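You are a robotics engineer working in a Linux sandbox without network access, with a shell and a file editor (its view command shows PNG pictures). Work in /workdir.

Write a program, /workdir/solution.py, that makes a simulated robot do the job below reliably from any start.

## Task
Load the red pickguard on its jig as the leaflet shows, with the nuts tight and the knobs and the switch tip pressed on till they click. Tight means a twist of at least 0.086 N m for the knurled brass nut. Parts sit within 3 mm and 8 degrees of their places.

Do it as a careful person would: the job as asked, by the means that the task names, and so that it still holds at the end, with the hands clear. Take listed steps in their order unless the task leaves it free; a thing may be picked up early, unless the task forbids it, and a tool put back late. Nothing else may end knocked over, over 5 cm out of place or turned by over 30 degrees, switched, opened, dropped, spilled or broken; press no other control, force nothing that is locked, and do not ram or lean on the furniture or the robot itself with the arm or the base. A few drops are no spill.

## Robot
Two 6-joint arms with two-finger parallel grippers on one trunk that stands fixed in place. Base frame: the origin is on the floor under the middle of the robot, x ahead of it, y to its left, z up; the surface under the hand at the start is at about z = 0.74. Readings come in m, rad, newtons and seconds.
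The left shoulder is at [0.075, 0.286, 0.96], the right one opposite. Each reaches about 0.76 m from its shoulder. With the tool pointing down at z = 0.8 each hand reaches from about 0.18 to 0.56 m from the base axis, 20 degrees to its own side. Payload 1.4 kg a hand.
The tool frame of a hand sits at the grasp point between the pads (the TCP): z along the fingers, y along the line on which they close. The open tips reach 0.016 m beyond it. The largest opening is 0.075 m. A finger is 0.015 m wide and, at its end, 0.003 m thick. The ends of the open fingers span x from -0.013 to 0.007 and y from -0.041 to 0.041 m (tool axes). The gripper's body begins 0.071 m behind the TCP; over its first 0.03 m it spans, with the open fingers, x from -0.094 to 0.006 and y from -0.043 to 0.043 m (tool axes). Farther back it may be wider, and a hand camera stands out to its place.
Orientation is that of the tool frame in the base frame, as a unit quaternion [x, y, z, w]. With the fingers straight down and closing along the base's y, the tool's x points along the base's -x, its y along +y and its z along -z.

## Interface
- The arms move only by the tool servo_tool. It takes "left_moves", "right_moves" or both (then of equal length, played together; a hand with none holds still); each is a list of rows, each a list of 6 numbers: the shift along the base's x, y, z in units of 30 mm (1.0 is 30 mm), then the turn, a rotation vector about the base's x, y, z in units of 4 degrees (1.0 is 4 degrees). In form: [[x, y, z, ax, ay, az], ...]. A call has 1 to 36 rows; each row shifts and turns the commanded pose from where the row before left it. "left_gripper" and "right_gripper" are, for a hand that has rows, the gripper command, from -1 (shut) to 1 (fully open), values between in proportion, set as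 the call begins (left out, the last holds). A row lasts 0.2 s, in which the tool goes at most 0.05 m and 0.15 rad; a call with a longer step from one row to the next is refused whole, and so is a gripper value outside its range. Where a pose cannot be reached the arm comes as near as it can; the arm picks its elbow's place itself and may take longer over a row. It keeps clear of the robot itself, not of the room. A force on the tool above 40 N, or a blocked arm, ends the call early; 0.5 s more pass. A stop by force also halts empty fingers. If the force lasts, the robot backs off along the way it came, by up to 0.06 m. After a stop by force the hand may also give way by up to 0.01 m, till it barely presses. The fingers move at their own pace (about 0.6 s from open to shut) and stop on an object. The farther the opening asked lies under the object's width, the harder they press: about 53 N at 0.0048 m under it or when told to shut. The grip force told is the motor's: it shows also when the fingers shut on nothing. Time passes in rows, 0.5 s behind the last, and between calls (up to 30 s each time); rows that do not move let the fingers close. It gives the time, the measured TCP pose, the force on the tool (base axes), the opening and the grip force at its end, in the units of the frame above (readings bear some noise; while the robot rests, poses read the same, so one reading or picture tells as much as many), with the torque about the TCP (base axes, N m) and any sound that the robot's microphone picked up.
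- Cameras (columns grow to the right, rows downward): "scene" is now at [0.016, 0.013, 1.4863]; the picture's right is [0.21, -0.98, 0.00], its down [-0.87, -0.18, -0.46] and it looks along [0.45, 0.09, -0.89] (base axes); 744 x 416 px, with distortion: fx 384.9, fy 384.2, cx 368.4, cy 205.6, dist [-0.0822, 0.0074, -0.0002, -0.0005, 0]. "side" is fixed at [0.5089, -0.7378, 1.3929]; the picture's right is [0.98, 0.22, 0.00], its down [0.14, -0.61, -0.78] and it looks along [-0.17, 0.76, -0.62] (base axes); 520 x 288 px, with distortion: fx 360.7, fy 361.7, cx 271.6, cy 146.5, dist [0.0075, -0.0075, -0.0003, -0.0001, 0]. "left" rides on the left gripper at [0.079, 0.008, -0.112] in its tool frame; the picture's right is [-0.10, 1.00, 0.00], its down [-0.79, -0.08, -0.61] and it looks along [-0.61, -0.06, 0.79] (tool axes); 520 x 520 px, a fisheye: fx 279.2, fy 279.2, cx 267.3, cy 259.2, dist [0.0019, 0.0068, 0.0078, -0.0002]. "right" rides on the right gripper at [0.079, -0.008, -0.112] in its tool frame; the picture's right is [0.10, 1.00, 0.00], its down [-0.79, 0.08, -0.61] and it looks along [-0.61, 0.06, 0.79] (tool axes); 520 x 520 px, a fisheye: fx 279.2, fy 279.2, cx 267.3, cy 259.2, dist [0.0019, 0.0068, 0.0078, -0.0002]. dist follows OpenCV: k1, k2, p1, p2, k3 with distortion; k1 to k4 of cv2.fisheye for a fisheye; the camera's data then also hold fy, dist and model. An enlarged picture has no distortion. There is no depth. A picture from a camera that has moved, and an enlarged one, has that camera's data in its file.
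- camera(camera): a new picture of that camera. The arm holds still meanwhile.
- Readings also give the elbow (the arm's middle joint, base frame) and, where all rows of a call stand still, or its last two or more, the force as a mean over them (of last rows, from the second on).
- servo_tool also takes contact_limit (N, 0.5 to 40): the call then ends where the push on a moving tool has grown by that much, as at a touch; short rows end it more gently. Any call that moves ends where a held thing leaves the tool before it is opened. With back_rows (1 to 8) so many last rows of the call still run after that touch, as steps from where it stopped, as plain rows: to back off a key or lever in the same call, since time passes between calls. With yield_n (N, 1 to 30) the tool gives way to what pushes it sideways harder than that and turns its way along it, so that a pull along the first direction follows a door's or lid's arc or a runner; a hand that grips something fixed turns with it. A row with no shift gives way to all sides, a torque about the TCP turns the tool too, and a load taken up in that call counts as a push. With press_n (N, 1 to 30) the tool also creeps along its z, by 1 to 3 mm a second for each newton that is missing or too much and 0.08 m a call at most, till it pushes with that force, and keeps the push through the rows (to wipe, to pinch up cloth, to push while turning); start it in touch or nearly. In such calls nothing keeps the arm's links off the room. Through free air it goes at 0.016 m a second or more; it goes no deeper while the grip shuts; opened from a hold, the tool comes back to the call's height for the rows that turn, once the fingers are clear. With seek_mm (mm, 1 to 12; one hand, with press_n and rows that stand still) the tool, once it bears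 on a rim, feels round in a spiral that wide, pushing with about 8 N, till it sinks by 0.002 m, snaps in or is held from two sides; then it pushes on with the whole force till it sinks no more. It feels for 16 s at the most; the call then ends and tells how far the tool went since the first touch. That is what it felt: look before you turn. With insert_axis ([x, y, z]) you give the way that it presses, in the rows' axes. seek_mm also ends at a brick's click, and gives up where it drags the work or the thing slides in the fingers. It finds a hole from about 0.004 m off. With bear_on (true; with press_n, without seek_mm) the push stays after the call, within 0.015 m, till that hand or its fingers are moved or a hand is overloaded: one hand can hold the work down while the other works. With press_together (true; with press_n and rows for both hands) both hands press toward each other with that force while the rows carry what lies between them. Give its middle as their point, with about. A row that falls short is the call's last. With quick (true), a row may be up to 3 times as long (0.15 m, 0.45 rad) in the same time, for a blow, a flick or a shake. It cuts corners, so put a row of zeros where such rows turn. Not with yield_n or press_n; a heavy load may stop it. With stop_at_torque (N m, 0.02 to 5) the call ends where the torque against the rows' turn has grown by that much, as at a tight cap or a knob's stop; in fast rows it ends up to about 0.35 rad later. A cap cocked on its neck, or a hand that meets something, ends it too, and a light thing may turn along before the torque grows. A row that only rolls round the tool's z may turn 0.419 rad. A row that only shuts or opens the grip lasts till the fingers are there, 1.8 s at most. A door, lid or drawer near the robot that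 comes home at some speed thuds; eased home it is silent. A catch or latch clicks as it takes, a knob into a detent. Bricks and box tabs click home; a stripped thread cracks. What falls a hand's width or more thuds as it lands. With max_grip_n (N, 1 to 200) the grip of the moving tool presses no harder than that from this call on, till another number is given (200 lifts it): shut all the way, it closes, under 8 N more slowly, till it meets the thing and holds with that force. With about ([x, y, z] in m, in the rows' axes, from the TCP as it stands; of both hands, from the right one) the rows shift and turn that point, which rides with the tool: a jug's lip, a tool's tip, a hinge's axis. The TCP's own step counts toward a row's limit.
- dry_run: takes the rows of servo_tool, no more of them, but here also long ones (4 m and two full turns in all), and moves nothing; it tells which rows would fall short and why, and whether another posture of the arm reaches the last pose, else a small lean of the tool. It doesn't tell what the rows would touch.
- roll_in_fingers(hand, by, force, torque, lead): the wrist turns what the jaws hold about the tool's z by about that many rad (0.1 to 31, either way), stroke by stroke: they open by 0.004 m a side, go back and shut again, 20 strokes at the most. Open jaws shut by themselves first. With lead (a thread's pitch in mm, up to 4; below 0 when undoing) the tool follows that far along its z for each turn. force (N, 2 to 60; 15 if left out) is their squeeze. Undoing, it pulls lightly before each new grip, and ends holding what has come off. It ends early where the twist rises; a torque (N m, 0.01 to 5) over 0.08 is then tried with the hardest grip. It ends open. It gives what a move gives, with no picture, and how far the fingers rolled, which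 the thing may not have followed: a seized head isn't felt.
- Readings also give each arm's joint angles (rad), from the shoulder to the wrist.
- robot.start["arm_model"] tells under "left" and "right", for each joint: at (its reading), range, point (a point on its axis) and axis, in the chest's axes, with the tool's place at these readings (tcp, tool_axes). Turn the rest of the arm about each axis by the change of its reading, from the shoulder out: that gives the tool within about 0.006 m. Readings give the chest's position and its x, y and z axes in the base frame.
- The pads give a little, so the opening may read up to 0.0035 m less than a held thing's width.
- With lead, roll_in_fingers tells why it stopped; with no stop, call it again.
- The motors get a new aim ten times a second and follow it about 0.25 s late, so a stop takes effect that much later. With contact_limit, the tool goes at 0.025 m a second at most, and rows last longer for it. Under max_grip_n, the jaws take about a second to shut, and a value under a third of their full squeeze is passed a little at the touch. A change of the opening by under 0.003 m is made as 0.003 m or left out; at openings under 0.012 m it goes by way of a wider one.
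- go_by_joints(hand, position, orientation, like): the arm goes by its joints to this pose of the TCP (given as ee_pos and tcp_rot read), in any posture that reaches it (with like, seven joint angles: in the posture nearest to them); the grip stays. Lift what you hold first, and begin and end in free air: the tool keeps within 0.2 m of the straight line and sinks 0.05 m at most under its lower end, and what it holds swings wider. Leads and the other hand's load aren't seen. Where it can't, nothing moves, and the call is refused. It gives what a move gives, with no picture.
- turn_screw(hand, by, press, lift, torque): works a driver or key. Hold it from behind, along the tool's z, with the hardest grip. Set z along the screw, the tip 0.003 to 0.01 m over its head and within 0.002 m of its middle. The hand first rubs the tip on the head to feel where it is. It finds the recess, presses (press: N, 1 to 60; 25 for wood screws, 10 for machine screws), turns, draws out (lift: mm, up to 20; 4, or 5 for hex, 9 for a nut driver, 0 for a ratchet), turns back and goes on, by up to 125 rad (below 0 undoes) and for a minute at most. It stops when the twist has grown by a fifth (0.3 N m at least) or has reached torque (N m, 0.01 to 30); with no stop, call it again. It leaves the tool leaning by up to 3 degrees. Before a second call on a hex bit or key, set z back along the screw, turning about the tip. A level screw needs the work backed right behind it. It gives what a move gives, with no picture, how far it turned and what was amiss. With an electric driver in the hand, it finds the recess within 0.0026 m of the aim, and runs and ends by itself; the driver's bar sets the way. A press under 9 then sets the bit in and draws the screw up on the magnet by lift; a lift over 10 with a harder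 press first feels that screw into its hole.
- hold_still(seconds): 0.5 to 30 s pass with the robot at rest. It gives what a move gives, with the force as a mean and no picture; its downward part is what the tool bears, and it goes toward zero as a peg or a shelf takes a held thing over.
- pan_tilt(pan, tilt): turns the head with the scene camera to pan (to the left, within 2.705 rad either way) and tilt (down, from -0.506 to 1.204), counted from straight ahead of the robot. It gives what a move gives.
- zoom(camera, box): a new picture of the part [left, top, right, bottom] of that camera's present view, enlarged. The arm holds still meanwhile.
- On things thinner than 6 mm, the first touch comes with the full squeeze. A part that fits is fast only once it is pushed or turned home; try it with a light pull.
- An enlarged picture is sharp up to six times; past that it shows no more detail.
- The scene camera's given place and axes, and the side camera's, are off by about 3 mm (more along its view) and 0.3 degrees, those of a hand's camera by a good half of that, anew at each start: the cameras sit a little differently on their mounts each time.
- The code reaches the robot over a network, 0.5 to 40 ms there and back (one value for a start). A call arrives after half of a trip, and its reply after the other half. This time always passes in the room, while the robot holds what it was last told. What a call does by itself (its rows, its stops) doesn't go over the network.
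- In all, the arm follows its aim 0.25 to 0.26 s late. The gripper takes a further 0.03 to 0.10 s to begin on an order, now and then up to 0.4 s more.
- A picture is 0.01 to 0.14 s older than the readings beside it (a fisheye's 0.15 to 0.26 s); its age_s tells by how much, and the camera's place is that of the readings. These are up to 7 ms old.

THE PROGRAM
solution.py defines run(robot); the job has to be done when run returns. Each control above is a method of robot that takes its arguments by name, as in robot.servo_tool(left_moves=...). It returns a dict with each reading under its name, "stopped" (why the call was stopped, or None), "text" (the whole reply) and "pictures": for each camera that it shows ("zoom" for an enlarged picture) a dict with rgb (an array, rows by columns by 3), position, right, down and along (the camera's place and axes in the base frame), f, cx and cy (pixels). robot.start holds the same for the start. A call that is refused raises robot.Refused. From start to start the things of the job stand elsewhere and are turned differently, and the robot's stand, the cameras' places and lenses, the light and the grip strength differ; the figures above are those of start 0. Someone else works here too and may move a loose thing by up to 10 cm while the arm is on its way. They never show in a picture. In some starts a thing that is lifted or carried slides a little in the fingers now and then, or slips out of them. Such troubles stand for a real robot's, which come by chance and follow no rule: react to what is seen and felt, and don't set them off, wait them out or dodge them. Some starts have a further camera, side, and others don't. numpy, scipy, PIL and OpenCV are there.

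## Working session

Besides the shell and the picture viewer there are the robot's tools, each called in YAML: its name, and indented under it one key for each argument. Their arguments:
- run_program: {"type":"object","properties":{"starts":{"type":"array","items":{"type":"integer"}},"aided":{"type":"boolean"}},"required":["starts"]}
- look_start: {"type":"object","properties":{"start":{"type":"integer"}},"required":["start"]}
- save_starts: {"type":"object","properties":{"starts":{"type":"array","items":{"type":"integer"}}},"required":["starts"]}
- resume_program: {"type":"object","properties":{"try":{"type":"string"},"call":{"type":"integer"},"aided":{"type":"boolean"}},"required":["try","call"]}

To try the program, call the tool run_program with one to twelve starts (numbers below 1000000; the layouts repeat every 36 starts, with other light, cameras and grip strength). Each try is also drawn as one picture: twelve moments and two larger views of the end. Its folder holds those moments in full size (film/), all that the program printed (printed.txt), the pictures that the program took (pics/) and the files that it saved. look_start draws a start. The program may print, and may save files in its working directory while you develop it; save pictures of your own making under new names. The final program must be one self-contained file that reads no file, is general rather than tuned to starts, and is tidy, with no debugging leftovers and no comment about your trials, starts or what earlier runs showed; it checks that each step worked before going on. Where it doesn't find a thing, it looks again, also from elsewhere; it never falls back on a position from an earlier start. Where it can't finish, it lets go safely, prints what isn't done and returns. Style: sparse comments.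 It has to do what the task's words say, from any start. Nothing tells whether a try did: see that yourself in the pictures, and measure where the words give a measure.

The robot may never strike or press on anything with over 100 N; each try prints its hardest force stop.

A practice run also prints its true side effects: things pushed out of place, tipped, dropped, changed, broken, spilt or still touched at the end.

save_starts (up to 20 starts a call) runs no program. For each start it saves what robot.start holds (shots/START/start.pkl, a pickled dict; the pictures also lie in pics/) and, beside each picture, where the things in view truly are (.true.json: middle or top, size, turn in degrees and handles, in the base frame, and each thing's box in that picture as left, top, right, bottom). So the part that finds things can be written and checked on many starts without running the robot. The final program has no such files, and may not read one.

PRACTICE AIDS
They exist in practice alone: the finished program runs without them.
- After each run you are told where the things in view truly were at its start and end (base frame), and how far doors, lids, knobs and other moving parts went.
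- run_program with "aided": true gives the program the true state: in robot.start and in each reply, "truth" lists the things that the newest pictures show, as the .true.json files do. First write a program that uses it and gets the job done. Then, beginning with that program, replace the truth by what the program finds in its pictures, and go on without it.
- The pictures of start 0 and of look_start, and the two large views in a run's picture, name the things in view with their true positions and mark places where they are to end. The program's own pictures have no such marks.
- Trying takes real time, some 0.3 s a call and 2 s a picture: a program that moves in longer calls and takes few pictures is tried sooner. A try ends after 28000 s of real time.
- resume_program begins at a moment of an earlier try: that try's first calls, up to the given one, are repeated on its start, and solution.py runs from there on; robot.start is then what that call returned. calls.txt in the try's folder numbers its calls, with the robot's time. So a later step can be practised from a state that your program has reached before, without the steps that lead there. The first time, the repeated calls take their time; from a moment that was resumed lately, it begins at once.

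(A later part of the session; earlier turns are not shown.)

```bash
cd /workdir/dev && cat p8_job.py
```

```text
# From the jig's middle: the bench's corners, and where other people's things and the wall stand, with their heights.
BENCH_LOW, BENCH_HIGH = np.array([-0.225, -0.425]), np.array([0.35, 0.4])
NEIGHBOURS = [((-1, 0.41), (1, 2), 0.02), ((0.04, 0.42), (1, 2), 0.09), ((0.16, 0.44), (1, 2), 0.27),
              ((-1, -2), (1, -0.43), 0.06), ((0.1, -2), (1, -0.422), 0.12), ((0.14, -2), (1, -0.58), 0.27),
              ((0.365, -2), (1, 2), 1.0)]

# Each step: kind, where on the jig, and in mm the height of its base when home and where it first touches.
Step = namedtuple("Step", "kind spot seat entry")
STEPS = ([Step(COIL, spot, -8.0, 0.0) for spot in COIL_SPOTS] + [Step(COVER, spot, -5.0, 10.3) for spot in COIL_SPOTS]
         + [Step(POT, spot, -8.0, 0.0) for spot in POT_SPOTS] + [Step(SWITCH, SWITCH_SPOT, -24.0, 0.0)]
         + [Step(GUARD, (0, 0, 0), 5.0, 28.0)] + [Step(NUT, spot, 13.0, 28.0) for spot in POT_SPOTS]
         + [Step(KNOB, spot, 13.7, 28.0) for spot in POT_SPOTS] + [Step(TIP, SWITCH_SPOT, 13.5, 21.7)])
GUARD_TOP = 0.0073
TIGHT = 0.16


def above(T, height):
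    return shifted(T, [0, 0, height])


class Bench:
    """What is known of the things on the bench, and the ways of looking at them."""

    def __init__(self, robot):
        self.robot = robot
        self.arms = [Arm(robot, side) for side in SIDES]
        self.active, self.load, self.hold = None, None, None
        self.loose, self.mounted, self.fixtures = [], [], {}

    def things(self):
        return self.mounted + self.loose + list(self.fixtures.values())

    def relief(self, *without):
        return Relief(self.ground, [thing for thing in self.things() if thing not in without and thing is not self.load])

    def missing(self):
        names = [step.kind.name for step in STEPS[len(self.mounted) - 1:]]
        for thing in self.loose:
            names.remove(thing.name)
        return names

    def park(self):
        arm = self.active
        if arm:
            arm.drift = np.eye(4)
            if not arm.follow(route(arm, PARKED[arm.side], self.relief(), arm.opening)):
                raise Failed("the %s arm was stopped on its way" % arm.side)
            self.active = None

    def travel(self, arm, T, opening=None):
        if self.active is not arm:
            self.park()
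            self.active = arm
        load = apply(self.hold, self.load.shape.corners) if self.load else None
        widest = arm.width if self.load else max(arm.opening, opening or 0)
        path = route(arm, arm.joints(T), self.relief(), widest, load)
        if not arm.follow(path, still=3, **({} if opening is None else arm.grip_options(opening))):
            raise Failed("the %s arm was stopped on its way" % arm.side)

    def scene_view(self, middle=None, zoom=4.0):
        if middle is None:
            view = self.wide = View(self.robot.camera(camera="scene")["pictures"]["scene"])
        else:
            size = np.array([self.wide.w, self.wide.h])
            middle = np.clip(middle, size / zoom / 2, size - size / zoom / 2)
            frame = np.r_[middle - size / zoom / 2, middle + size / zoom / 2]
            view = View(self.robot.zoom(camera="scene", box=frame.tolist())["pictures"]["zoom"])
        view.T = self.scene_error @ view.T
        return view

    def find_jig(self):
        self.jig, self.scene_error = Thing(JIG, flat_pose(0.45, 0.1, JIG_TOP, 0)), np.eye(4)
        for pan in (0.15, -0.3, 0.6):
            self.robot.pan_tilt(pan=pan, tilt=1.05)
            flat = level_view([self.scene_view()], JIG_TOP, (0.1, -0.5), (0.85, 0.7), 0.0015)
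            start = best_shift(flat, [turned(self.jig.pose, a, self.jig.centre()) for a in np.arange(-5, 6) * 0.03],
                               lambda *_: JIG.shape.edges, 0.35, 2)[1]
            views = [self.scene_view(self.wide.project(apply(start, [dx, 0, 0])), 4.4) for dx in (-0.08, 0.08)]
            fit = fit_pose(views, lambda *_: JIG.shape.edges, start, start, [0.01] * 3 + [0.008, 0.008, 0.03], (16, 12, 8, 5, 3, 2.5))
            if fit.support > 0.4:
                break
        else:
            raise Failed("the jig is not in view")
        self.wood = wood_tone(self.wide, Thing(JIG, fit.pose))
        self.lay_out(flat_pose(*fit.pose[:2, 3], JIG_TOP, yaw_of(fit.pose)))
        self.scene_error = self.jig.pose @ inv(fit.pose)

    def lay_out(self, T):
        self.jig.pose, self.mounted = T, [self.jig]
        self.low, self.high = T[:2, 3] + BENCH_LOW, T[:2, 3] + BENCH_HIGH
        self.ground = np.full(MAP_SIZE, TABLE, np.float32)
        for low, high, height in NEIGHBOURS:
            (x0, y0), (x1, y1) = np.maximum(map_cells(T[:2, 3] + [low, high]), 0)
            self.ground[x0:x1, y0:y1] = TABLE + height

    def bench_views(self):
        """Enlarged pictures from the head that together show the whole bench."""
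        wide = self.scene_view()
        grid = np.mgrid[self.low[0]:self.high[0] + 0.04:0.02, self.low[1] - 0.03:self.high[1] + 0.04:0.02].reshape(2, -1).T
        uv = wide.project(raised(grid[grid[:, 0] > SLAB_HIGH[0] + 0.02], TABLE))
        tile, views = np.array([wide.w, wide.h]) / 4 - 14, []
        for row in np.arange(uv[:, 1].min(), uv[:, 1].max(), tile[1]):
            band = uv[(uv[:, 1] > row - 8) & (uv[:, 1] < row + tile[1] + 8), 0]
            views += [self.scene_view(np.array([column, row]) + tile / 2) for column in np.arange(band.min(), band.max(), tile[0])]
        return views

    def find_large(self, flat, kind, place, turns, reach):
        thing = Thing(kind, self.jig.pose @ pose(place))
        tries = [turned(thing.pose, a, thing.pose[:3, 3]) for a in turns]
        thing.pose = best_shift(flat, tries, lambda view, T: visible_edges(view, thing, T, self.things()), reach, 2)[1]
        fit = fit_thing(flat, thing, self.things(), world_prior(thing.pose, [0.005, 0.005, 0.0005], [0.002, 0.002, 0.05]), (6, 4, 2.5, 2.5))
        thing.pose = fit.pose
        return thing, fit.support

    def survey(self):
        """Finds all that is not on the jig anew, with the head's camera."""
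        self.park()
        views, self.loose = self.bench_views(), []
        flat = level_view(views, TABLE, self.low - 0.03, self.high + 0.05, 0.001)
        for name in ("leaflet", "bar"):
            self.fixtures.pop(name, None)
        if GUARD.name in self.missing():
            guard, support = self.find_large(flat, GUARD, (0, 0.15, -0.0085), np.arange(-20, 21) * 0.03, 0.3)
            if support > 0.4:
                self.loose.append(guard)
                self.fixtures["stand"] = Thing(STAND, guard.pose)
        self.fixtures["leaflet"] = self.find_large(flat, LEAFLET, (0.18, 0, -0.03), np.arange(-8, 9) * 0.02, 0.16)[0]
        bar, support = self.find_large(flat, BAR, (-0.12, -0.24, -0.03), np.arange(0, PI, 0.04), 0.15)
        if support > 0.3:
            self.fixtures["bar"] = bar
        self.search(views, self.low, self.high, self.wood)

    def search(self, views, low, high, wood):
        for support in [None] + [thing for thing in self.things() if thing.name in TOPS]:
            corners = np.array([low, high]) if support is None else apply(support.pose, support.shape.corners)[:, :2]
            start, end = np.maximum(low, corners.min(0)), np.minimum(high, corners.max(0))
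            if self.missing() and (end - start > 0.01).all():
                self.loose += find_parts(views, start, end, self.missing(), self.things(), wood, support)

    def viewpoints(self, arm, points, line):
        """For each point a random tool pose whose camera sees it along line, and which of these poses are safe."""
        rng, relief, n = np.random.default_rng(1), self.relief(), len(points)
        turns = Rotation.from_euler("ZYZ", rng.uniform([-PI, 0, -PI], [PI, 0.9, PI], (n, 3))).as_matrix() @ DOWN
        tools = np.tile(np.eye(4), (n, 1, 1))
        tools[:, :3, :3] = turns
        tools[:, :3, 3] = points - np.einsum("nij,nj->ni", turns, CAMERA_PLACE + np.outer(rng.uniform(0.2, 0.3, n), line))
        q = arm.rough_joints(tools)
        keep = np.flatnonzero((joint_margin(q) > 0.12) & (q[:, 2] > 0.9) & (turns[:, 2] @ line < -0.55))
        return tools, keep[(relief.room(tools[keep], FULL_OPENING, 25) > 0.04) & (body_gap(arm, tools[keep], FULL_OPENING) > 0.03)]

    def look_round(self):
        """Looks for missing parts with the hands' cameras, first where the head can't see."""
        relief, eye, line = self.relief(), self.wide.T[:3, 3], np.array([-0.26, 0, 0.97])
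        patch = np.mgrid[-0.05:0.06:0.02, -0.06:0.07:0.02, 0:1].reshape(3, -1).T
        places = []
        for x in np.linspace(self.low[0] + 0.055, self.high[0] - 0.06, 4):
            for y in np.linspace(self.low[1] + 0.07, self.high[1] - 0.07, 6):
                pts = patch + [x, y, TABLE]
                hidden = SLAB.hides(eye, pts)
                for thing in self.fixtures.values():
                    hidden |= thing.shape.hides(apply(inv(thing.pose), eye), apply(inv(thing.pose), pts))
                if np.mean(relief.height(pts, 1) < TABLE + 0.05) > 0.3:
                    places.append((np.mean(hidden & (relief.height(pts, 1) < TABLE + 0.002)) < 0.15, x, y))
        for _, x, y in sorted(places):
            if not self.missing():
                return
            point = np.array([x, y, TABLE])
            arm = min(self.arms, key=lambda arm: norm(ARM_ROOT[arm.side] - point))
            tools, keep = self.viewpoints(arm, np.tile(point, (3000, 1)), line)
            if len(keep):
                steep = np.linalg.norm(tools[keep, :3, :3] @ line - [-0.1, 0, -1], axis=1)
                self.travel(arm, tools[keep[(steep + 0.05 * np.abs(arm.rough_joints(tools[keep])[:, 5])).argmin()]], FULL_OPENING)
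                self.search([arm.picture(point, 0.125)], np.maximum(self.low, point[:2] - 0.1),
                            np.minimum(self.high, point[:2] + 0.1), arm.wood)

    def fit_mounted(self, view, point, shift, turn, reach=0.0, reaches=(18, 12, 8, 5, 3, 2.5)):
        """Fits the jig with what is on it to a picture; the pose that it gives is that of point."""
        frame = start = pose(point)
        samples = np.vstack([carried(visible_edges(view, thing, thing.pose, self.things()), inv(frame) @ thing.pose)
                             for thing in self.mounted])
        if reach:
            tries = [above(turned(frame, a, point), h) for a in np.arange(-2, 3) * turn / 2 for h in (-0.7 * reach, 0, 0.7 * reach)]
            start = best_shift(view, tries, lambda *_: samples, 2.2 * reach, 4)[1]
        return fit_pose([view], lambda *_: samples, frame if start is None else start, frame, [shift] * 3 + [turn] * 3, reaches)

    def calibrate(self, arm):
        """Looks at the jig from many sides to learn where this arm's hand truly is."""
        points = self.jig.pose[:3, 3] + np.random.default_rng(2).uniform([-0.1, -0.07, 0], [0.06, 0.07, 0], (3000, 3))
        tools, keep = self.viewpoints(arm, points, np.array([-0.48, 0, 0.88]))
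        q = arm.rough_joints(tools)
        chosen = [keep[np.abs(q[keep, 4:]).sum(1).argmin()]]
        while len(chosen) < 9:
            gaps = np.linalg.norm((q[keep, None] - q[chosen]) * [3, 1.5, 1, 1, 1, 0.7], axis=-1).min(1)
            chosen.append(keep[gaps.argmax()])
        sightings, good, woods, here = [], [], [], q[chosen[0]]
        while chosen:
            i = chosen.pop(int(np.abs(q[chosen] - here).max(1).argmin()))
            here = q[i]
            try:
                self.travel(arm, tools[i], FULL_OPENING)
            except Failed:
                continue
            view, sure = arm.picture(points[i], 0.12), len(good) >= 4
            fit = self.fit_mounted(view, points[i], 0.03, 0.03 if sure else 0.11, 0.006 if sure else 0.018)
            if fit.support > 0.45 and fit.count > 80:
                spread = np.linalg.inv(fit.info + np.eye(6)) + np.diag([0.0003] * 3 + [0.0015] * 3) ** 2
                sightings.append((fit.support, view, inv(view.T) @ fit.pose, pose(points[i]), np.linalg.inv(np.linalg.cholesky(spread))))
                good = [seen[1:] for seen in sightings if seen[0] > 0.8 * max(seen[0] for seen in sightings)]
                woods.append(wood_tone(view, self.jig))
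                misfit = arm.calibrate(good)
        if len(good) < 5 or misfit > 2.5:
            raise Failed("the %s hand's camera can't make out the jig" % arm.side)
        arm.wood = np.median(woods, 0)

    def see_loose(self, arm, thing, reach=0.014):
        """Looks at a thing from above and corrects its pose, and whether it stands or lies."""
        view = arm.picture(thing.centre(), thing.shape.radius + reach + 0.006)
        others, fits = [other for other in self.things() if other is not thing], []
        for kind in [kind for kind in PARTS + (GUARD,) if part_name(kind) == thing.name]:
            trial = Thing(kind, thing.pose)
            if kind.period > PI and kind is not GUARD:
                groups = np.arange(-1, 23).reshape(-1, 3) * PI / 12
            else:
                groups = [(-0.06, 0, 0.06) if kind.period else (0,)]
            starts = [best_shift(view, [turned(trial.pose, a, trial.centre()) for a in group],
                                 lambda view, T: visible_edges(view, trial, T, others), reach) for group in groups]
            for _, T in sorted(starts, key=lambda pair: -pair[0])[:3]:
                if T is not None:
                    sigma = world_prior(T, [0.005, 0.005, 0.001], [0.006, 0.006, 0.1])
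                    fit = fit_thing(view, trial, others, sigma, (10, 7, 5, 3, 2.5), T)
                    fits.append((fit.support + 0.04 * (kind is thing.kind), kind, fit.pose))
        support, kind, T = max(fits, key=lambda fit: fit[0], default=(0, None, None))
        if support < 0.37:
            raise Failed("the %s is not where it was" % thing.name)
        thing.become(kind, T)

    def see_held(self, view, wide=False):
        """Corrects where the part lies in the fingers."""
        thing, frame = self.load, view.tool @ pose((0, 0, 0.01))
        inner = inv(frame) @ view.tool @ self.hold

        def edges(view, T):
            return carried(visible_edges(view, thing, T @ inner, self.things()), inner)

        fit = fit_pose([view], edges, frame, frame, [0.0007] * 3 + [0.02] * 3, (18, 13, 9, 6, 4, 2.5) if wide else (8, 5, 3, 2.5))
        thing.pose = fit.pose @ inner
        self.hold = inv(view.tool) @ thing.pose
        return fit

    def refit(self, view, thing):
        """Corrects the place and heading of a part that stands on the jig, within the play that it has there."""
        sigma = world_prior(thing.pose, [0.0005, 0.0005, 0.00005], [0.0005, 0.0005, 0.02])
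        fit = fit_thing(view, thing, self.things(), sigma, (6, 4, 3, 2.5))
        if fit.support > 0.4 and fit.count > 50 and norm(fit.pose[:2, 3] - thing.seat[:2, 3]) < 0.0015:
            thing.pose = fit.pose

    def sight(self, arm, point, radius, target=None, wide=False):
        """One picture that ties the hand to the jig, and the held part to the hand."""
        view = arm.picture(point, radius)
        if self.load:
            self.load.pose = view.tool @ self.hold
        fit = self.fit_mounted(view, point, 0.002, 0.004)
        if fit.support < 0.3:
            fit = self.fit_mounted(view, point, 0.004, 0.004, 0.004)
        if fit.support < 0.3:
            raise Failed("the jig can't be made out")
        arm.drift = pose(point) @ inv(fit.pose) @ arm.drift
        arm.place_view(view)
        if self.load:
            self.see_held(view, wide)
        if target:
            self.refit(view, target)
        return view
```

```bash
cd /workdir/dev && cat p9_job.py p9z_run.py
```

```text
class Job(Bench):
    """The handling of the parts."""

    def free_spots(self, kind, relief, turns, count=16):
        pts = np.mgrid[self.low[0] + 0.035:self.high[0] - 0.15:0.01, self.low[1] + 0.075:self.high[1] - 0.07:0.01].reshape(2, -1).T
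        cells = map_cells(pts)
        room = cv2.distanceTransform((relief.heights < TABLE + 0.002).astype(np.uint8), cv2.DIST_L2, 5)[cells[:, 0], cells[:, 1]] * CELL
        room = np.minimum(room, 0.06) * (pts[:, 0] > SLAB_HIGH[0] + 0.05) - np.linalg.norm(kind.shape.corners[:, :2], axis=1).max()
        spots = []
        while room.max() > 0.005 and len(spots) < count:
            spots.append(pts[room.argmax()])
            room[np.linalg.norm(pts - spots[-1], axis=1) < 0.07] = 0
        return np.array([flat_pose(x, y, TABLE, a) for x, y in spots for a in turns]).reshape(-1, 4, 4)

    def plan(self, thing, step, seat):
        """The next carry that brings a part nearer to its seat; one that lies is first stood up."""
        kind, relief = thing.kind, self.relief(thing, self.beneath(seat))
        grasps = upright_grasps(kind)
        spots = self.free_spots(kind, relief, np.arange(0, kind.period or 0.1, PI / 12 if kind.period == PI else PI / 6))
        if kind.upright:
            tilts = np.radians([0, -8, 8, -15, 15])
            leaning = [pose((0, 0, -(kind.upright.shape.corners @ R[2]).min() - 0.0015), R)
                       for R in (rot(tilt * unit(rotvec(kind.rest[:3, :3]))) for tilt in tilts)]
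            places = self.free_spots(kind.upright, relief, np.arange(0, 2 * PI, PI / 9), 9)
            goals = (places[:, None] @ leaning).reshape(-1, 4, 4) @ inv(kind.rest)
            costs = np.tile(4 * tilts ** 2, len(places))[:, None]
            leg = plan_legs(self.arms, grasps, thing.pose, goals, spots, relief, lambda arm: costs)
            return leg._replace(goal=above(leg.goal, 0.0015)) if leg and leg.final else leg
        spare = max(0.0, 1 - step.seat - min(grip.tips for grip in kind.grips)) * MM
        goals = np.array([seat @ pose((0, 0, spare), rot_z(a)) for a in np.arange(0, 2 * PI - 0.01, kind.period or PI / 12)])

        def room_to_turn(arm):
            return 0.4 * np.maximum(1.2 - np.nan_to_num(arm.rough_joints(goals[:, None] @ grasps.poses)[..., 5]), 0)

        leg = plan_legs(self.arms, grasps, thing.pose, goals, spots, relief, room_to_turn if kind is NUT else None)
        return leg._replace(goal=above(leg.goal, -spare)) if leg and leg.final else leg

    def pick(self, leg, thing):
        """Tells whether the part was picked up; not if it lies otherwise than was planned for."""
        arm, planned, kind = leg.arm, thing.pose, thing.kind
        arm.drift = np.eye(4)
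        self.travel(arm, above(thing.pose @ leg.grasp, HOVER), gape(leg.width))
        self.see_loose(arm, thing)
        if thing.kind is not kind or (np.abs(difference(planned, thing.pose)) > [0.008] * 3 + [0.2] * 3).any():
            return False
        T = thing.pose @ leg.grasp
        if leg.width > 0.06:
            clear = apply(thing.pose, thing.shape.corners)[:, 2].max() - hand_in(T[None], 0)[0, :, 2].min() + 0.004
            arm.move(above(T, clear))
            arm.settle(above(T, clear))
            self.see_loose(arm, thing, 0.005)
            T = thing.pose @ leg.grasp
            arm.settle(above(T, clear), within=0.0007)
        arm.move(above(T, 0.004), 0.008)
        arm.move(T)
        arm.settle(T)
        arm.grip(0)
        if not leg.width - 0.004 < arm.width < leg.width + 0.002:
            raise Failed("the fingers did not close on the %s" % thing.name)
        hold = inv(arm.tool()) @ thing.pose
        self.load, self.hold = thing, shifted(hold, [0, inv(leg.grasp)[1, 3] - hold[1, 3], 0])
        arm.move(above(arm.tool(), HOVER), still=2)
        self.see_held(arm.picture(apply(arm.tool() @ self.hold, thing.shape.centre), thing.shape.radius + 0.008), True)
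        return True

    def let_go(self, arm):
        if self.load:
            self.load.pose = arm.tool() @ self.hold
        arm.follow([arm.q])
        arm.grip(arm.width + 0.011)
        self.load = None
        arm.move(above(arm.tool(), HOVER), 0.008, still=2)

    def set_down(self, arm, goal):
        thing = self.load
        self.travel(arm, above(goal, HOVER) @ inv(self.hold))
        arm.move(above(goal, 0.003) @ inv(self.hold), 0.008)
        arm.follow(arm.line(above(goal, -0.002) @ inv(self.hold), 0.003))
        self.let_go(arm)
        thing.pose = flat_pose(*thing.pose[:2, 3], TABLE, yaw_of(thing.pose))

    def stand_up(self, arm, goal):
        kind, self.hold = self.load.kind, self.hold @ self.load.kind.rest
        self.load.become(kind.upright, self.load.pose @ kind.rest)
        self.set_down(arm, goal @ kind.rest)

    def descend(self, arm, level, force):
        """Straight down till the part's base is at this level, with a push."""
        T = arm.tool()
        depth = (T @ self.hold)[2, 3] - level
        path = [arm.joints(above(T, -d)) for d in np.linspace(0, depth, int(abs(depth) / 0.003) + 3)[1:]]
        push = np.outer(np.linspace(0, 1, len(path)), arm.yielding([0, 0, -force], self.hold[:3, 3]))
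        if not arm.follow(path, push, still=2):
            raise Failed("the %s arm was stopped" % arm.side)

    def beneath(self, seat):
        """The part that one with this seat goes onto."""
        near = [thing for thing in self.mounted[1:] if thing.kind is not GUARD and norm(thing.pose[:2, 3] - seat[:2, 3]) < 0.005]
        return near[0] if near else None

    def insert(self, arm, step, seat):
        """Brings the held part into its pocket or onto the part beneath; gives where its seat proved to be."""
        thing, depth, target = self.load, (step.entry - step.seat) * MM, self.beneath(seat)
        relative = inv(target.seat) @ seat if target else None
        reach, radius = thing.shape.radius if thing.kind.period else 0.0, thing.shape.radius + 0.035
        goal = above(seat, depth)
        self.travel(arm, above(goal, 0.02) @ inv(self.hold))
        arm.move(above(goal, 0.009) @ inv(self.hold), still=2)
        self.sight(arm, goal[:3, 3], radius, target, True)
        for offset in (0, 0.5, -0.5, 0, 1.0, -1.0, 1.6, -1.6, 0):
            arm.settle(goal, self.hold, 0.0008, reach, 0.003)
            view = self.sight(arm, goal[:3, 3], radius, target)
            seat = target.pose @ relative if target else seat
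            goal = above(seat, depth)
            aim = shifted(goal, unit((goal[:3, 3] - view.T[:3, 3]) * [1, 1, 0]) * offset * MM)
            arm.settle(aim, self.hold, 0.0004, reach, 0.002, 8)
            if arm.feel(aim, self.hold, reach, 0.002):
                self.descend(arm, *((seat[2, 3] + 0.002, 0.0) if thing.kind is NUT else (seat[2, 3] - 0.001, 1.5)))
                drift = arm.drift
                self.sight(arm, goal[:3, 3], radius)
                if thing.kind is not NUT:
                    arm.drift = drift
                if goal[2, 3] - thing.pose[2, 3] > min(0.6 * depth, depth - 0.005):
                    return seat
            arm.move(above(goal, 0.005) @ inv(self.hold))
        raise Failed("the %s does not go into its place" % thing.name)

    def press(self, arm):
        """Pushes the held part on, harder and harder, till it clicks."""
        for force in (5, 9, 13, 17, 21, 26, 31):
            if "snap" in arm.heard or "click" in arm.heard:
                return
            self.descend(arm, (arm.tool() @ self.hold)[2, 3] - 0.002, force)
        if "snap" not in arm.heard and "click" not in arm.heard:
            raise Failed("the %s does not click" % self.load.name)

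    def screw(self, arm, seat):
        """Starts the held nut on its thread, then turns it stroke by stroke till it is tight."""
        nut, axis = self.load, np.r_[seat[:2, 3], JIG_TOP + GUARD_TOP + 0.002]
        arm.feel(above(seat, -0.002), self.hold, 0.0, 0.002, 6)
        T, angles = arm.tool(), -0.07 * np.arange(1, 50)
        tools = np.array([turned(T, a, axis) for a in angles])
        free = np.isfinite(ease(arm, tools, 0.015, self.relief(self.beneath(seat)), 0.006)) & (joint_margin(arm.rough_joints(tools)) > 0.07)
        arm.swing(T, axis, angles[max(0, np.r_[free, False].argmin() - 1)], 4.0)
        self.let_go(arm)
        nut.pose = seat
        arm, first, angle = longest_stroke(self.arms, axis, 0.015, self.relief(nut, self.beneath(seat)), arm)
        self.travel(arm, above(first, HOVER), 0.027)
        arm.move(above(first, 0.003))
        chunks, earlier = int(np.ceil(angle / 0.42)), []
        for _ in range(int(60 / angle) + 2):
            arm.settle(first, reach=0.0)
            view = self.sight(arm, axis, 0.04)
            nut.pose = fit_thing(view, nut, self.things(), [0.0004, 0.0004, 0.003] + [0.01] * 3, (14, 9, 5, 3)).pose
            arm.settle(first, within=0.0007, reach=0.0)
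            arm.grip(0)
            if not 0.011 < arm.width < 0.017:
                raise Failed("the fingers did not close on the nut")
            T, twists = above(first, (arm.tool() - first)[2, 3]), np.full(chunks, np.nan)
            usual = np.nan_to_num(np.nanmedian(earlier, 0), nan=0.1) if len(earlier) > 1 else np.full(chunks, 0.1)
            for i in range(chunks):
                if not arm.swing(turned(T, -i * angle / chunks, axis), axis, -angle / chunks, 4.0):
                    break
                twists[i] = arm.twist
                if arm.twist > usual[i] + TIGHT and arm.steady_twist() > usual[i] + TIGHT:
                    return arm
            earlier.append(twists)
            arm.follow([arm.q])
            arm.grip(0.027)
            back = wrap(yaw_of(first) - yaw_of(arm.tool()) - angle / 2) + angle / 2
            arm.swing(above(turned(first, -back, axis), 0.002), axis, back)
        raise Failed("the nut does not get tight")

    def lay_guard(self, arm, seat):
        point, inner = apply(seat, [-0.04, 0.02, 0.02]), pose((-0.03, -0.02, 0))
        self.travel(arm, above(seat, 0.045) @ inv(self.hold))
        self.sight(arm, point, 0.2, wide=True)
        for height, within in ((0.034, 0.001), (0.027, 0.0006), (0.017, 0.0006), (0.012, 0.0004)):
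            arm.move(above(seat, height) @ inv(self.hold), 0.004, still=2)
            self.sight(arm, point, 0.2)
            arm.settle(above(seat, height) @ inner, self.hold @ inner, within, 0.1)
            self.sight(arm, point, 0.2)
        arm.move(above(seat, -0.002) @ inv(self.hold), 0.002, still=2)
        self.sight(arm, point, 0.2)

    def check_seated(self, arm, thing, seat):
        """Looks at the part that was just let go, and counts it as done if it sits in its place."""
        thing.pose = thing.seat = seat
        view = self.sight(arm, seat[:3, 3], thing.shape.radius + 0.035)
        fit = fit_thing(view, thing, self.things(), [0.001, 0.001, 0.002] + [0.03] * 3, (14, 9, 5, 3, 2.5))
        miss = difference(seat, fit.pose)
        if fit.support < 0.3 or norm(miss[:3]) > 0.0025 or norm(miss[3:5]) > 0.08:
            thing.pose = fit.pose
            raise Failed("the %s does not sit in its place" % thing.name)
        thing.pose = above(seat, miss[2] * (not thing.kind.period or thing.kind is GUARD))
        self.refit(view, thing)
        self.loose.remove(thing)
        self.mounted.append(thing)

    def mount(self, arm, step, seat):
        thing, arm.heard = self.load, ""
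        if step.kind is GUARD:
            self.lay_guard(arm, seat)
        else:
            seat = self.insert(arm, step, seat)
        if step.kind is NUT:
            arm = self.screw(arm, seat)
            seat = above(seat, GUARD_TOP - step.seat * MM)
        elif step.kind in (KNOB, TIP):
            self.press(arm)
        self.let_go(arm)
        self.check_seated(arm, thing, seat)

    def do(self, step):
        seat = self.jig.pose @ flat_pose(step.spot[0] * MM, step.spot[1] * MM, step.seat * MM, np.radians(step.spot[2]))
        handled = None
        for _ in range(8):
            parts = sorted((thing for thing in self.loose if thing.name == step.kind.name),
                           key=lambda thing: (thing is not handled, thing.pose[0, 3]))
            plans = ((thing, self.plan(thing, step, seat)) for thing in parts)
            handled, leg = next((pair for pair in plans if pair[1]), (None, None))
            if leg is None:
                raise Failed("the %s is %s" % (step.kind.name, "out of reach" if parts else "not to be found"))
            if not self.pick(leg, handled):
                continue
            if not leg.final:
                self.set_down(leg.arm, leg.goal)
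            elif handled.kind.upright:
                self.stand_up(leg.arm, leg.goal)
            else:
                return self.mount(leg.arm, step, leg.goal)
        raise Failed("the %s can't be brought to the jig" % step.kind.name)

    def free_hand(self):
        """Puts down what the hand still holds, and takes the hand up."""
        arm = self.active
        if arm is None:
            return
        arm.resync()
        if self.load and arm.width > 0.004 and "left the tool" not in str(arm.stop):
            arm.move(above(arm.tool(), 0.02), 0.006)
            relief = self.relief()
            spots = self.free_spots(self.load.kind, relief, np.arange(0, 2 * PI, PI / 12))
            costs = ease(arm, spots @ inv(self.hold), arm.width, relief) if len(spots) else [np.inf]
            if np.isfinite(min(costs)):
                return self.set_down(arm, spots[np.argmin(costs)])
            raise Failed("there is no room to put the %s down" % self.load.name)
        self.load = None
        self.let_go(arm)

    def withdraw(self):
        for way_out in (self.free_hand, lambda: self.load and self.let_go(self.active), self.park):
            try:
                way_out()
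            except (Failed, self.robot.Refused) as failure:
                print("Trouble:", failure)

    def prepare(self):
        for arm in self.arms:
            arm.follow(eased(arm.q, PARKED[arm.side], arm.side))
        self.find_jig()
        self.survey()
        for arm in self.arms:
            self.calibrate(arm)
        self.look_round()

    def work(self):
        self.prepare()
        failures = 0
        while len(self.mounted) <= len(STEPS):
            try:
                if failures:
                    self.free_hand()
                    self.survey()
                    self.look_round()
                self.do(STEPS[len(self.mounted) - 1])
                failures = 0
            except (Failed, self.robot.Refused) as failure:
                print("Trouble:", failure)
                failures += 1
                if failures > 2:
                    raise
        self.park()


def run(robot):
    job = Job(robot)
    try:
        job.work()
        print("Done: the pickguard is loaded.")
    except (Failed, robot.Refused) as failure:
        print("Stopped:", failure)
        job.withdraw()
        print("Not done:", ", ".join(step.kind.name for step in STEPS[max(len(job.mounted) - 1, 0):]) or "parking the arm")
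```

```bash
cd /workdir/dev && cat p2_shape.py p3_fit.py p5_find.py p5_g_detect.py
```

```text
MM = 0.001


def ring(r, n=24, centre=(0, 0), start=0.0):
    a = start + np.arange(n) * 2 * PI / n
    return np.c_[centre[0] + r * np.cos(a), centre[1] + r * np.sin(a)]


def rectangle(x0, x1, y0, y1):
    return np.array([[x0, y0], [x1, y0], [x1, y1], [x0, y1]], float)


def box(length, width):
    return rectangle(-length / 2, length / 2, -width / 2, width / 2)


def stadium(length, width, n=10):
    a = np.linspace(-PI / 2, PI / 2, n + 1)
    end = np.c_[(length - width) / 2 + width / 2 * np.cos(a), width / 2 * np.sin(a)]
    return np.vstack([end, -end])


def tapered(half_length, half_width, straight, end):
    half = np.array([[straight, -half_width], [half_length, -end], [half_length, end], [straight, half_width]])
    return np.vstack([half, -half])


def placed(outline, x, y, degrees=0.0):
    return outline @ rot_z(np.radians(degrees))[:2, :2].T + [x, y]


def raised(outline, z):
    return np.c_[outline, np.full(len(outline), z)]


def loft(*levels):
    return np.array([raised(outline, z) for outline, z in levels])


def prism(outline, z0, z1):
    return loft((outline, z0), (outline, z1))


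def lathe(*profile, n=28):
    return loft(*[(ring(r, n), z) for r, z in profile])


def unit(v):
    return v / np.linalg.norm(v, axis=-1, keepdims=True)


def line_samples(a, b, step, polarity, face1, face2, crease):
    """Rows of position, direction, polarity, the two faces' normals and a flag for sharp edges."""
    n = max(1, int(norm(b - a) / step + 0.437))
    margin = 0.06 if n > 1 else 0.0
    return [np.r_[(a + (b - a) * s) * MM, unit(b - a), polarity, face1, face2, crease]
            for s in margin + (1 - 2 * margin) * (np.arange(n) + 0.5) / n]


def mark(outline, z, polarity=0, step=2.0, closed=True, face=(0, 0, 1)):
    """Edges of an anticlockwise outline on a level face; polarity +1 if it is brighter inside, -1 if darker."""
    pts = raised(outline, z)
    pairs = zip(pts, np.roll(pts, -1, 0) if closed else pts[1:])
    return np.array([row for a, b in pairs for row in line_samples(a, b, step, polarity * face[2], face, face, 1)])


def side_normals(body):
    return unit(np.cross(np.roll(body, -1, 1)[:-1] - body[:-1], body[1:] - body[:-1]))


def body_edges(body, step, creases):
    n = body.shape[1]
    faces = np.vstack([np.tile([0, 0, -1.0], (1, n, 1)), side_normals(body), np.tile([0, 0, 1.0], (1, n, 1))])
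    rows = []
    for level, pts in enumerate(body):
        for i in range(n):
            pairs = [(pts[(i + 1) % n], faces[level, i], faces[level + 1, i])]
            if level + 1 < len(body):
                pairs.append((body[level + 1, i], faces[level + 1, i - 1], faces[level + 1, i]))
            for end, one, two in pairs:
                rows += line_samples(pts[i], end, step, 0, one, two, creases and one @ two < 0.6)
    return np.array(rows)


class Solid:
    """A convex body as the planes round it, from its corners in mm."""

    def __init__(self, corners):
        self.corners = np.reshape(corners, (-1, 3)) * MM
        planes = np.unique(ConvexHull(self.corners).equations.round(7), axis=0)
        self.normals, self.offsets = planes[:, :3], -planes[:, 3]

    def distance(self, pts):
        return (pts @ self.normals.T - self.offsets).max(-1)

    def hides(self, eye, pts, grow=-0.00005):
        depth = self.offsets + grow - pts @ self.normals.T
        speed = (eye - pts) @ self.normals.T
        speed[np.abs(speed) < 1e-12] = 1e-12
        t = depth / speed
        return np.where(speed < 0, t, 0).max(1, initial=0) < np.where(speed > 0, t, 1).min(1, initial=1)


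class Shape:
    """A thing's convex bodies with the edges that a camera can see on it; bulk only takes up room."""

    def __init__(self, bodies, marks=(), bulk=(), step=2.0, creases=True):
        self.solids = [Solid(body) for body in list(bodies) + list(bulk)]
        self.marks = list(marks)
        self.edges = np.vstack([body_edges(body, step, creases) for body in bodies] + self.marks)
        self.measure()

    def measure(self):
        self.corners = np.vstack([solid.corners for solid in self.solids])
        self.centre = (self.corners.min(0) + self.corners.max(0)) / 2
        self.radius = np.linalg.norm(self.corners - self.centre, axis=1).max()

    def moved(self, T):
        shape = copy(self)
        shape.solids = [Solid(apply(T, solid.corners) / MM) for solid in self.solids]
        shape.edges = self.edges.copy()
        for k in (0, 3, 7, 10):
            shape.edges[:, k:k + 3] = self.edges[:, k:k + 3] @ T[:3, :3].T + (k == 0) * T[:3, 3]
        shape.measure()
        return shape

    def hides(self, eye, pts, grow=-0.00005):
        hidden = np.zeros(len(pts), bool)
        near = np.linalg.norm(np.cross(unit(pts - eye), self.centre - eye), axis=1) < self.radius + 0.002
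        if near.any():
            hidden[near] = np.any([solid.hides(eye, pts[near], grow) for solid in self.solids], 0)
        return hidden

    def shown(self, eye):
        """Which edge samples can be seen from this point in the shape's own axes."""
        e = self.edges
        one, two = (((eye - e[:, :3]) * e[:, k:k + 3]).sum(1) > 0 for k in (7, 10))
        keep = np.flatnonzero((one != two) | (one & (e[:, 13] > 0)))
        return keep[~self.hides(eye, e[keep, :3])]


def tones(view, blur):
    """Smoothed brightness and two colour differences, on a scale where equal ratios count alike."""
    cache = view.__dict__.setdefault("tones", {})
    if blur not in cache:
        image = np.log(cv2.GaussianBlur(view.rgb.astype(np.float32), (0, 0), blur) + 25)
        mix = np.array([[0.33, 0.42, 0.25], [0.8, 0, -0.8], [0.5, -1.0, 0.5]], np.float32)
        cache[blur] = cv2.transform(image, mix)
    return cache[blur]


def image_edges(view, C, samples):
    """Pixels and inward image normals of edge samples whose frame lies at C in the camera's."""
    uv = view.pixels(apply(C, samples[:, :3]))
    along = view.pixels(apply(C, samples[:, :3] + 1e-4 * samples[:, 3:6])) - uv
    along /= np.maximum(np.linalg.norm(along, axis=1, keepdims=True), 1e-9)
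    return uv, np.c_[along[:, 1], -along[:, 0]]


def contrast(gradient, polarity):
    plain = np.sqrt((gradient ** 2).sum(-1))
    return np.where(polarity == 0, plain, np.maximum(gradient[..., 0] * polarity, 0))


def find_edges(view, uv, normal, polarity, reach):
    """How far along each normal the best edge lies, and its strength from 0 to 1."""
    step = max(1.0, reach / 10)
    blur = 0.7 if step < 1.3 else 1.5 if step < 2.6 else 3.0
    offsets = np.arange(-np.ceil(reach / step) - 2, np.ceil(reach / step) + 3) * step
    line = uv[:, None] + normal[:, None] * offsets[:, None]
    side = normal[:, None, ::-1] * [1.2, -1.2] * step
    profile = sum(view.sample(line + k * side, tones(view, blur)) for k in (-1, 0, 1)) / 3
    response = contrast(profile[:, 2:] - profile[:, :-2], polarity[:, None])
    left, middle, right = response[:, :-2], response[:, 1:-1], response[:, 2:]
    strength = middle / (middle + 0.08)
    merit = strength * np.exp(-0.7 * (offsets[2:-2] / reach) ** 2) * ((middle >= left) & (middle > right))
    rows, best = np.arange(len(uv)), merit.argmax(1)
    a, b, c = left[rows, best], middle[rows, best], right[rows, best]
    fraction = np.clip(0.5 * (a - c) / np.minimum(a - 2 * b + c, -1e-6), -0.5, 0.5)
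    return offsets[2:-2][best] + fraction * step, strength[rows, best] * (merit[rows, best] > 0)


def nudge(x):
    return pose(x[:3], rot(x[3:]))


def difference(A, B):
    """The small motion, in A's axes, that leads from A to B."""
    D = inv(A) @ B
    return np.r_[D[:3, 3], rotvec(D[:3, :3])]


Fit = namedtuple("Fit", "pose support count info")


def fit_pose(views, edges, start, prior, sigma, reaches=(10, 6, 4, 2.5, 2.5), scatter=3.0):
    """Moves a pose till its edges lie on those in the pictures, held near prior by sigma.

    edges(view, pose) gives the samples that can be seen; sigma is in the prior's axes."""
    T = start
    stiffness = np.diag(1 / np.array(sigma, float) ** 2) if np.ndim(sigma) == 1 else sigma
    support, count, info = 0.0, 0, np.zeros((6, 6))
    for reach in reaches:
        found = []
        for view in views:
            samples = edges(view, T)
            uv, normal = image_edges(view, inv(view.T) @ T, samples)
            keep = view.inside(uv, 3)
            if keep.sum() > 3:
                samples, uv, normal = samples[keep], uv[keep], normal[keep]
                offset, strength = find_edges(view, uv, normal, samples[:, 6], reach)
                C = inv(view.T) @ T
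                slopes = [((view.pixels(apply(C @ nudge(d), samples[:, :3])) - uv) * normal).sum(1) / 1e-5
                          for d in np.eye(6) * 1e-5]
                found.append(np.column_stack([offset, strength] + slopes))
        if not found:
            break
        found = np.vstack(found)
        offset, strength, J = found[:, 0], found[:, 1], found[:, 2:]
        pull, x = difference(T, prior), np.zeros(6)
        for width in reach * np.array([1.0, 0.6, 0.4, 0.3, 0.25, 0.25]):
            weight = strength ** 2 / (1 + ((offset - J @ x) / width) ** 2) ** 2 / (scatter * reach * 0.15) ** 2
            info = (J * weight[:, None]).T @ J
            x = np.linalg.solve(info + stiffness, J.T @ (weight * offset) + stiffness @ pull)
        T = T @ nudge(x)
        fair = np.maximum(1.0, 0.00025 * np.linalg.norm(J[:, :3], axis=1))
        support, count = float(np.mean(strength * np.exp(-0.5 * ((offset - J @ x) / fair) ** 2))), len(found)
    return Fit(T, support, count, info)


def edge_maps(view, cell):
    """Coarse maps of edge strength for 16 directions: unsigned ones, then signed ones."""
    cache = view.__dict__.setdefault("maps", {})
    if cell not in cache:
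        small = cv2.resize(tones(view, 0.7), None, fx=1 / cell, fy=1 / cell, interpolation=cv2.INTER_AREA)
        gx, gy = (cv2.Sobel(small, cv2.CV_32F, *d, scale=0.25) for d in ((1, 0), (0, 1)))
        along = [gx * np.cos(a) + gy * np.sin(a) for a in np.arange(16) * PI / 8]
        plain = [np.sqrt((g ** 2).sum(-1)) for g in along[:8]]
        maps = [plain[i] - 0.7 * plain[(i + 4) % 8] for i in range(8)] * 2
        maps += [g[..., 0] - 0.7 * np.abs(along[(i + 4) % 16][..., 0]) for i, g in enumerate(along)]
        maps = np.maximum(np.array(maps, np.float32), 0)
        cache[cell] = maps / (maps + 0.1)
    return cache[cell]


def shift_scores(view, T, samples, cell, span):
    """How well the edges match when their image is shifted by up to span cells."""
    uv, normal = image_edges(view, inv(view.T) @ T, samples)
    maps = edge_maps(view, cell)
    layer = np.round(np.arctan2(normal[:, 1], normal[:, 0]) * 8 / PI + 8 * (samples[:, 6] < 0)).astype(int) % 16
    layer += 16 * (samples[:, 6] != 0)
    total, size = np.zeros((2 * span + 1,) * 2, np.float32), 2 * span + 1
    for k, (u, v) in zip(layer, np.round((uv + 0.5) / cell - 0.5).astype(int) - span):
        u0, v0 = max(u, 0), max(v, 0)
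        patch = maps[k, v0:max(v + size, 0), u0:max(u + size, 0)]
        total[v0 - v:v0 - v + patch.shape[0], u0 - u:u0 - u + patch.shape[1]] += patch
    return total / max(len(samples), 1)


def visible_edges(view, thing, T, others):
    """The thing's edge samples at pose T that neither the other things nor the hand hide."""
    eye = view.T[:3, 3]
    edges = thing.shape.edges[thing.shape.shown(apply(inv(T), eye))]
    edges = edges[view.inside(view.project(apply(T, edges[:, :3])), -30)]
    pts = apply(T, edges[:, :3])
    hidden = np.zeros(len(pts), bool)
    for other in others:
        if other is not thing:
            back = inv(other.pose)
            hidden |= other.shape.hides(apply(back, eye), apply(back, pts), -0.0003 if other.kind is JIG else -0.00005)
    if view.tool is not None:
        back = inv(view.tool)
        hidden |= hand_hides(apply(back, eye), apply(back, pts), view.width)
    return edges[~hidden]


def carried(edges, T):
    return np.c_[apply(T, edges[:, :3]), edges[:, 3:6] @ T[:3, :3].T, edges[:, 6]]


def best_shift(view, poses, edges, reach, cell=3):
    """The best match of one of these poses, slid along its level by up to reach; with its score."""
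    best = (-1.0, None)
    for T in poses:
        samples = edges(view, T)
        if len(samples) < 8:
            continue
        middle = apply(T, samples[:, :3].mean(0))
        span = int(reach * view.f[0] / norm(middle - view.T[:3, 3]) / cell) + 1
        scores = cv2.GaussianBlur(shift_scores(view, T, samples[::1 + len(samples) // 250], cell, span), (0, 0), 0.7)
        row, column = np.unravel_index(scores.argmax(), scores.shape)
        if scores[row, column] > best[0]:
            there = view.on_plane(view.project(middle) + cell * np.array([column - span, row - span]), middle[2])
            best = (float(scores[row, column]), shifted(T, there - middle))
    return best


def turned(T, angle, about):
    return pose(about, rot_z(angle)) @ pose(-np.asarray(about)) @ T


def world_prior(T, shift, turn):
    """Stiffness in a pose's own axes for errors of these sizes along and about the base's."""
    R = np.kron(np.eye(2), T[:3, :3])
    return R.T @ np.diag(1 / np.r_[shift, turn] ** 2) @ R


def fit_thing(view, thing, others, sigma, reaches, start=None):
    start = thing.pose if start is None else start
    return fit_pose([view], lambda view, T: visible_edges(view, thing, T, others), start, start, sigma, reaches)


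def silhouette(view, shape, T, corner=(0, 0), size=None):
    mask = np.zeros(size or (view.h, view.w), np.uint8)
    for solid in shape.solids:
        uv = np.clip(view.project(apply(T, solid.corners)) - corner, -2e4, 2e4)
        cv2.fillConvexPoly(mask, cv2.convexHull(np.round(uv * 8).astype(np.int32)), 1, shift=3)
    return mask


def widened(mask, cells):
    return cv2.dilate(mask, cv2.getStructuringElement(cv2.MORPH_ELLIPSE, (2 * cells + 1,) * 2))


def running_median(image, reach, axis):
    pad = [(reach * (k == axis),) * 2 for k in range(3)]
    window = np.sort(np.lib.stride_tricks.sliding_window_view(np.pad(image, pad, constant_values=np.nan), 2 * reach + 1, axis))
    return np.nan_to_num(np.take_along_axis(window, np.isfinite(window).sum(-1, keepdims=True) // 2, -1)[..., 0], nan=9.0)


def standing_out(flat, bare):
    """From 0 to 1, how unlike the bench a pixel is, whose colour runs in stripes along or across it."""
    image = tones(flat, 0.7)
    bench, gaps = np.where(bare[..., None] > 0, image, np.nan), []
    for axis, sparse in enumerate((bench[::6], bench[:, ::6])):
        usual = cv2.resize(running_median(sparse, 15, axis), (flat.w, flat.h), interpolation=cv2.INTER_NEAREST)
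        gaps.append(np.linalg.norm((image - usual) * np.float32([1, 1.5, 2]), axis=-1))
    return np.clip((np.minimum(*gaps) - 0.08) / 0.2, 0, 1) * bare


def window(image, centre, half):
    return cv2.getRectSubPix(image, (2 * half + 1,) * 2, tuple(map(float, centre)))


def match_kind(flat, odd, kind, level, uv, span):
    """The best pose for this kind near a pixel of the level picture, by its edges and by the patch that it covers."""
    best, point = (1.1, None), flat.on_plane(uv, level + kind.shape.centre[2])
    half = int(1.5 * kind.shape.radius / flat.cell) + 6
    patch, tries = window(odd, uv, half + span), []
    for yaw in np.arange(0, kind.period or 0.01, min(0.003 / kind.shape.radius, 0.3)):
        T = flat_pose(*(point - rot_z(yaw) @ kind.shape.centre)[:2], level, yaw)
        inside = silhouette(flat, kind.shape, T, uv - half, (2 * half + 1,) * 2)
        round_it = widened(inside, 5) - widened(inside, 1)
        template = (inside / max(inside.sum(), 1) - round_it / max(round_it.sum(), 1)).astype(np.float32)
        tries.append((T, cv2.matchTemplate(patch, template, cv2.TM_CCORR)))
    enough = max(0.1, max(scores.max() for _, scores in tries) - 0.25)
    for T, scores in tries:
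        if scores.max() > enough:
            samples = kind.shape.edges[kind.shape.shown(apply(inv(T), flat.T[:3, 3]))]
            scores += 2 * cv2.GaussianBlur(shift_scores(flat, T, samples[::1 + len(samples) // 120], 1, span), (0, 0), 0.6)
            row, column = np.unravel_index(scores.argmax(), scores.shape)
            if scores[row, column] > best[0]:
                there = flat.on_plane(uv + [column - span, row - span], point[2])
                best = (float(scores[row, column]), shifted(T, there - point))
    return best


def wood_tone(view, jig):
    uv = view.project(apply(jig.pose, np.mgrid[-0.14:0.14:0.005, -0.1:0.1:0.005, 0:1].reshape(3, -1).T))
    return np.median(view.sample(uv[view.inside(uv)], tones(view, 0.7)), 0)


def colour_misfit(view, thing, wood):
    inner = cv2.erode(silhouette(view, thing.shape, thing.pose), np.ones((3, 3), np.uint8)) > 0
    if not inner.any():
        return np.inf
    spread = [0.2, 0.045 if thing.name == TIP.name else 0.12, 0.07]
    return float((((tones(view, 0.7)[inner].mean(0) - wood - thing.kind.colour) / spread) ** 2).sum())


def in_view(flat, view, things, level, support):
    """The pixels of a level picture that show the bench, or the top of a support, with nothing known in front."""
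    hidden = silhouette(flat, SLAB, np.eye(4))
    for thing in things:
        if support is None or (thing is not support and apply(thing.pose, thing.shape.corners)[:, 2].max() > level):
            hidden |= silhouette(flat, thing.shape, thing.pose)
    if view.tool is not None:
        pts = flat.on_plane(np.stack(np.meshgrid(np.arange(0, flat.w, 4), np.arange(0, flat.h, 4)), -1), level)
        back = inv(view.tool)
        hand = hand_hides(apply(back, view.T[:3, 3]), apply(back, pts.reshape(-1, 3)), view.width).reshape(pts.shape[:2])
        hidden |= widened(cv2.resize(hand.astype(np.uint8), (flat.w, flat.h)), 4)
    for outline in support.shape.marks[1:] if support else ():
        cv2.fillConvexPoly(hidden, cv2.convexHull(flat.project(apply(support.pose, outline[:, :3])).round().astype(np.int32)), 1)
    bare = (1 - widened(hidden, 2)) * flat.covered
    return bare if support is None else bare * silhouette(flat, support.shape, support.pose)


def find_parts(views, low, high, wanted, things, wood, support=None):
    """Looks in pictures from one place for the parts whose names are wanted, on the bench or on top of a support."""
    level = TABLE if support is None else support.pose[2, 3] + TOPS[support.name]
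    flat = level_view(views, level, np.subtract(low, 0.03), np.add(high, 0.03), 0.001)
    odd = standing_out(flat, in_view(flat, views[0], things, level, support)).astype(np.float32)
    found = []

    @cache
    def rate(name, x, y, w, h, area):
        kind, uv = next(kind for kind in PARTS if kind.name == name), np.array([x + w // 2, y + h // 2])
        point = flat.on_plane(uv, level)
        if area < 0.5 * (kind.shape.radius / flat.cell) ** 2 or (point[:2] < low).any() or (point[:2] > high).any():
            return 0.0, None
        score, T = match_kind(flat, odd, kind, level, uv, int(np.clip(max(w, h) / 2 - 500 * kind.shape.radius, 8, 60)))
        if T is None:
            return 0.0, None
        thing = Thing(kind, T)
        view = max(views, key=lambda view: np.minimum(view.project(point), [view.w, view.h] - view.project(point)).min())
        fit = fit_thing(view, thing, things, world_prior(T, [0.002, 0.002, 0.0001], [0.001, 0.001, 0.08]), (4, 3, 2.5))
        thing.pose = fit.pose
        return score + 2 * fit.support - 0.25 * max(0.0, colour_misfit(flat, thing, wood) - 2), thing

    def lacking(kind):
        return wanted.count(part_name(kind)) > sum(thing.name == part_name(kind) for thing in found)

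    def best_match(kind):
        solid = cv2.morphologyEx((odd > 0.5).astype(np.uint8), cv2.MORPH_OPEN, np.ones((3, 3), np.uint8))
        patches = [tuple(patch) for patch in cv2.connectedComponentsWithStats(widened(solid, 2))[2][1:]]
        for patch in sorted(patches, key=lambda patch: -rate(kind.name, *patch)[0]):
            merit, thing = rate(kind.name, *patch)
            rivals = (rate(rival.name, *patch) for rival in PARTS if lacking(rival) and part_name(rival) != part_name(kind) and merit < 3.5)
            if merit > 2.3 and not any(other > merit and norm(rival.centre() - thing.centre()) < 0.012 for other, rival in rivals):
                thing.merit = merit
                return thing

    for kind in PARTS * 2:
        while lacking(kind) and (thing := best_match(kind)):
            found.append(thing)
            odd *= 1 - widened(silhouette(flat, thing.shape, thing.pose), 3)
    return found
```

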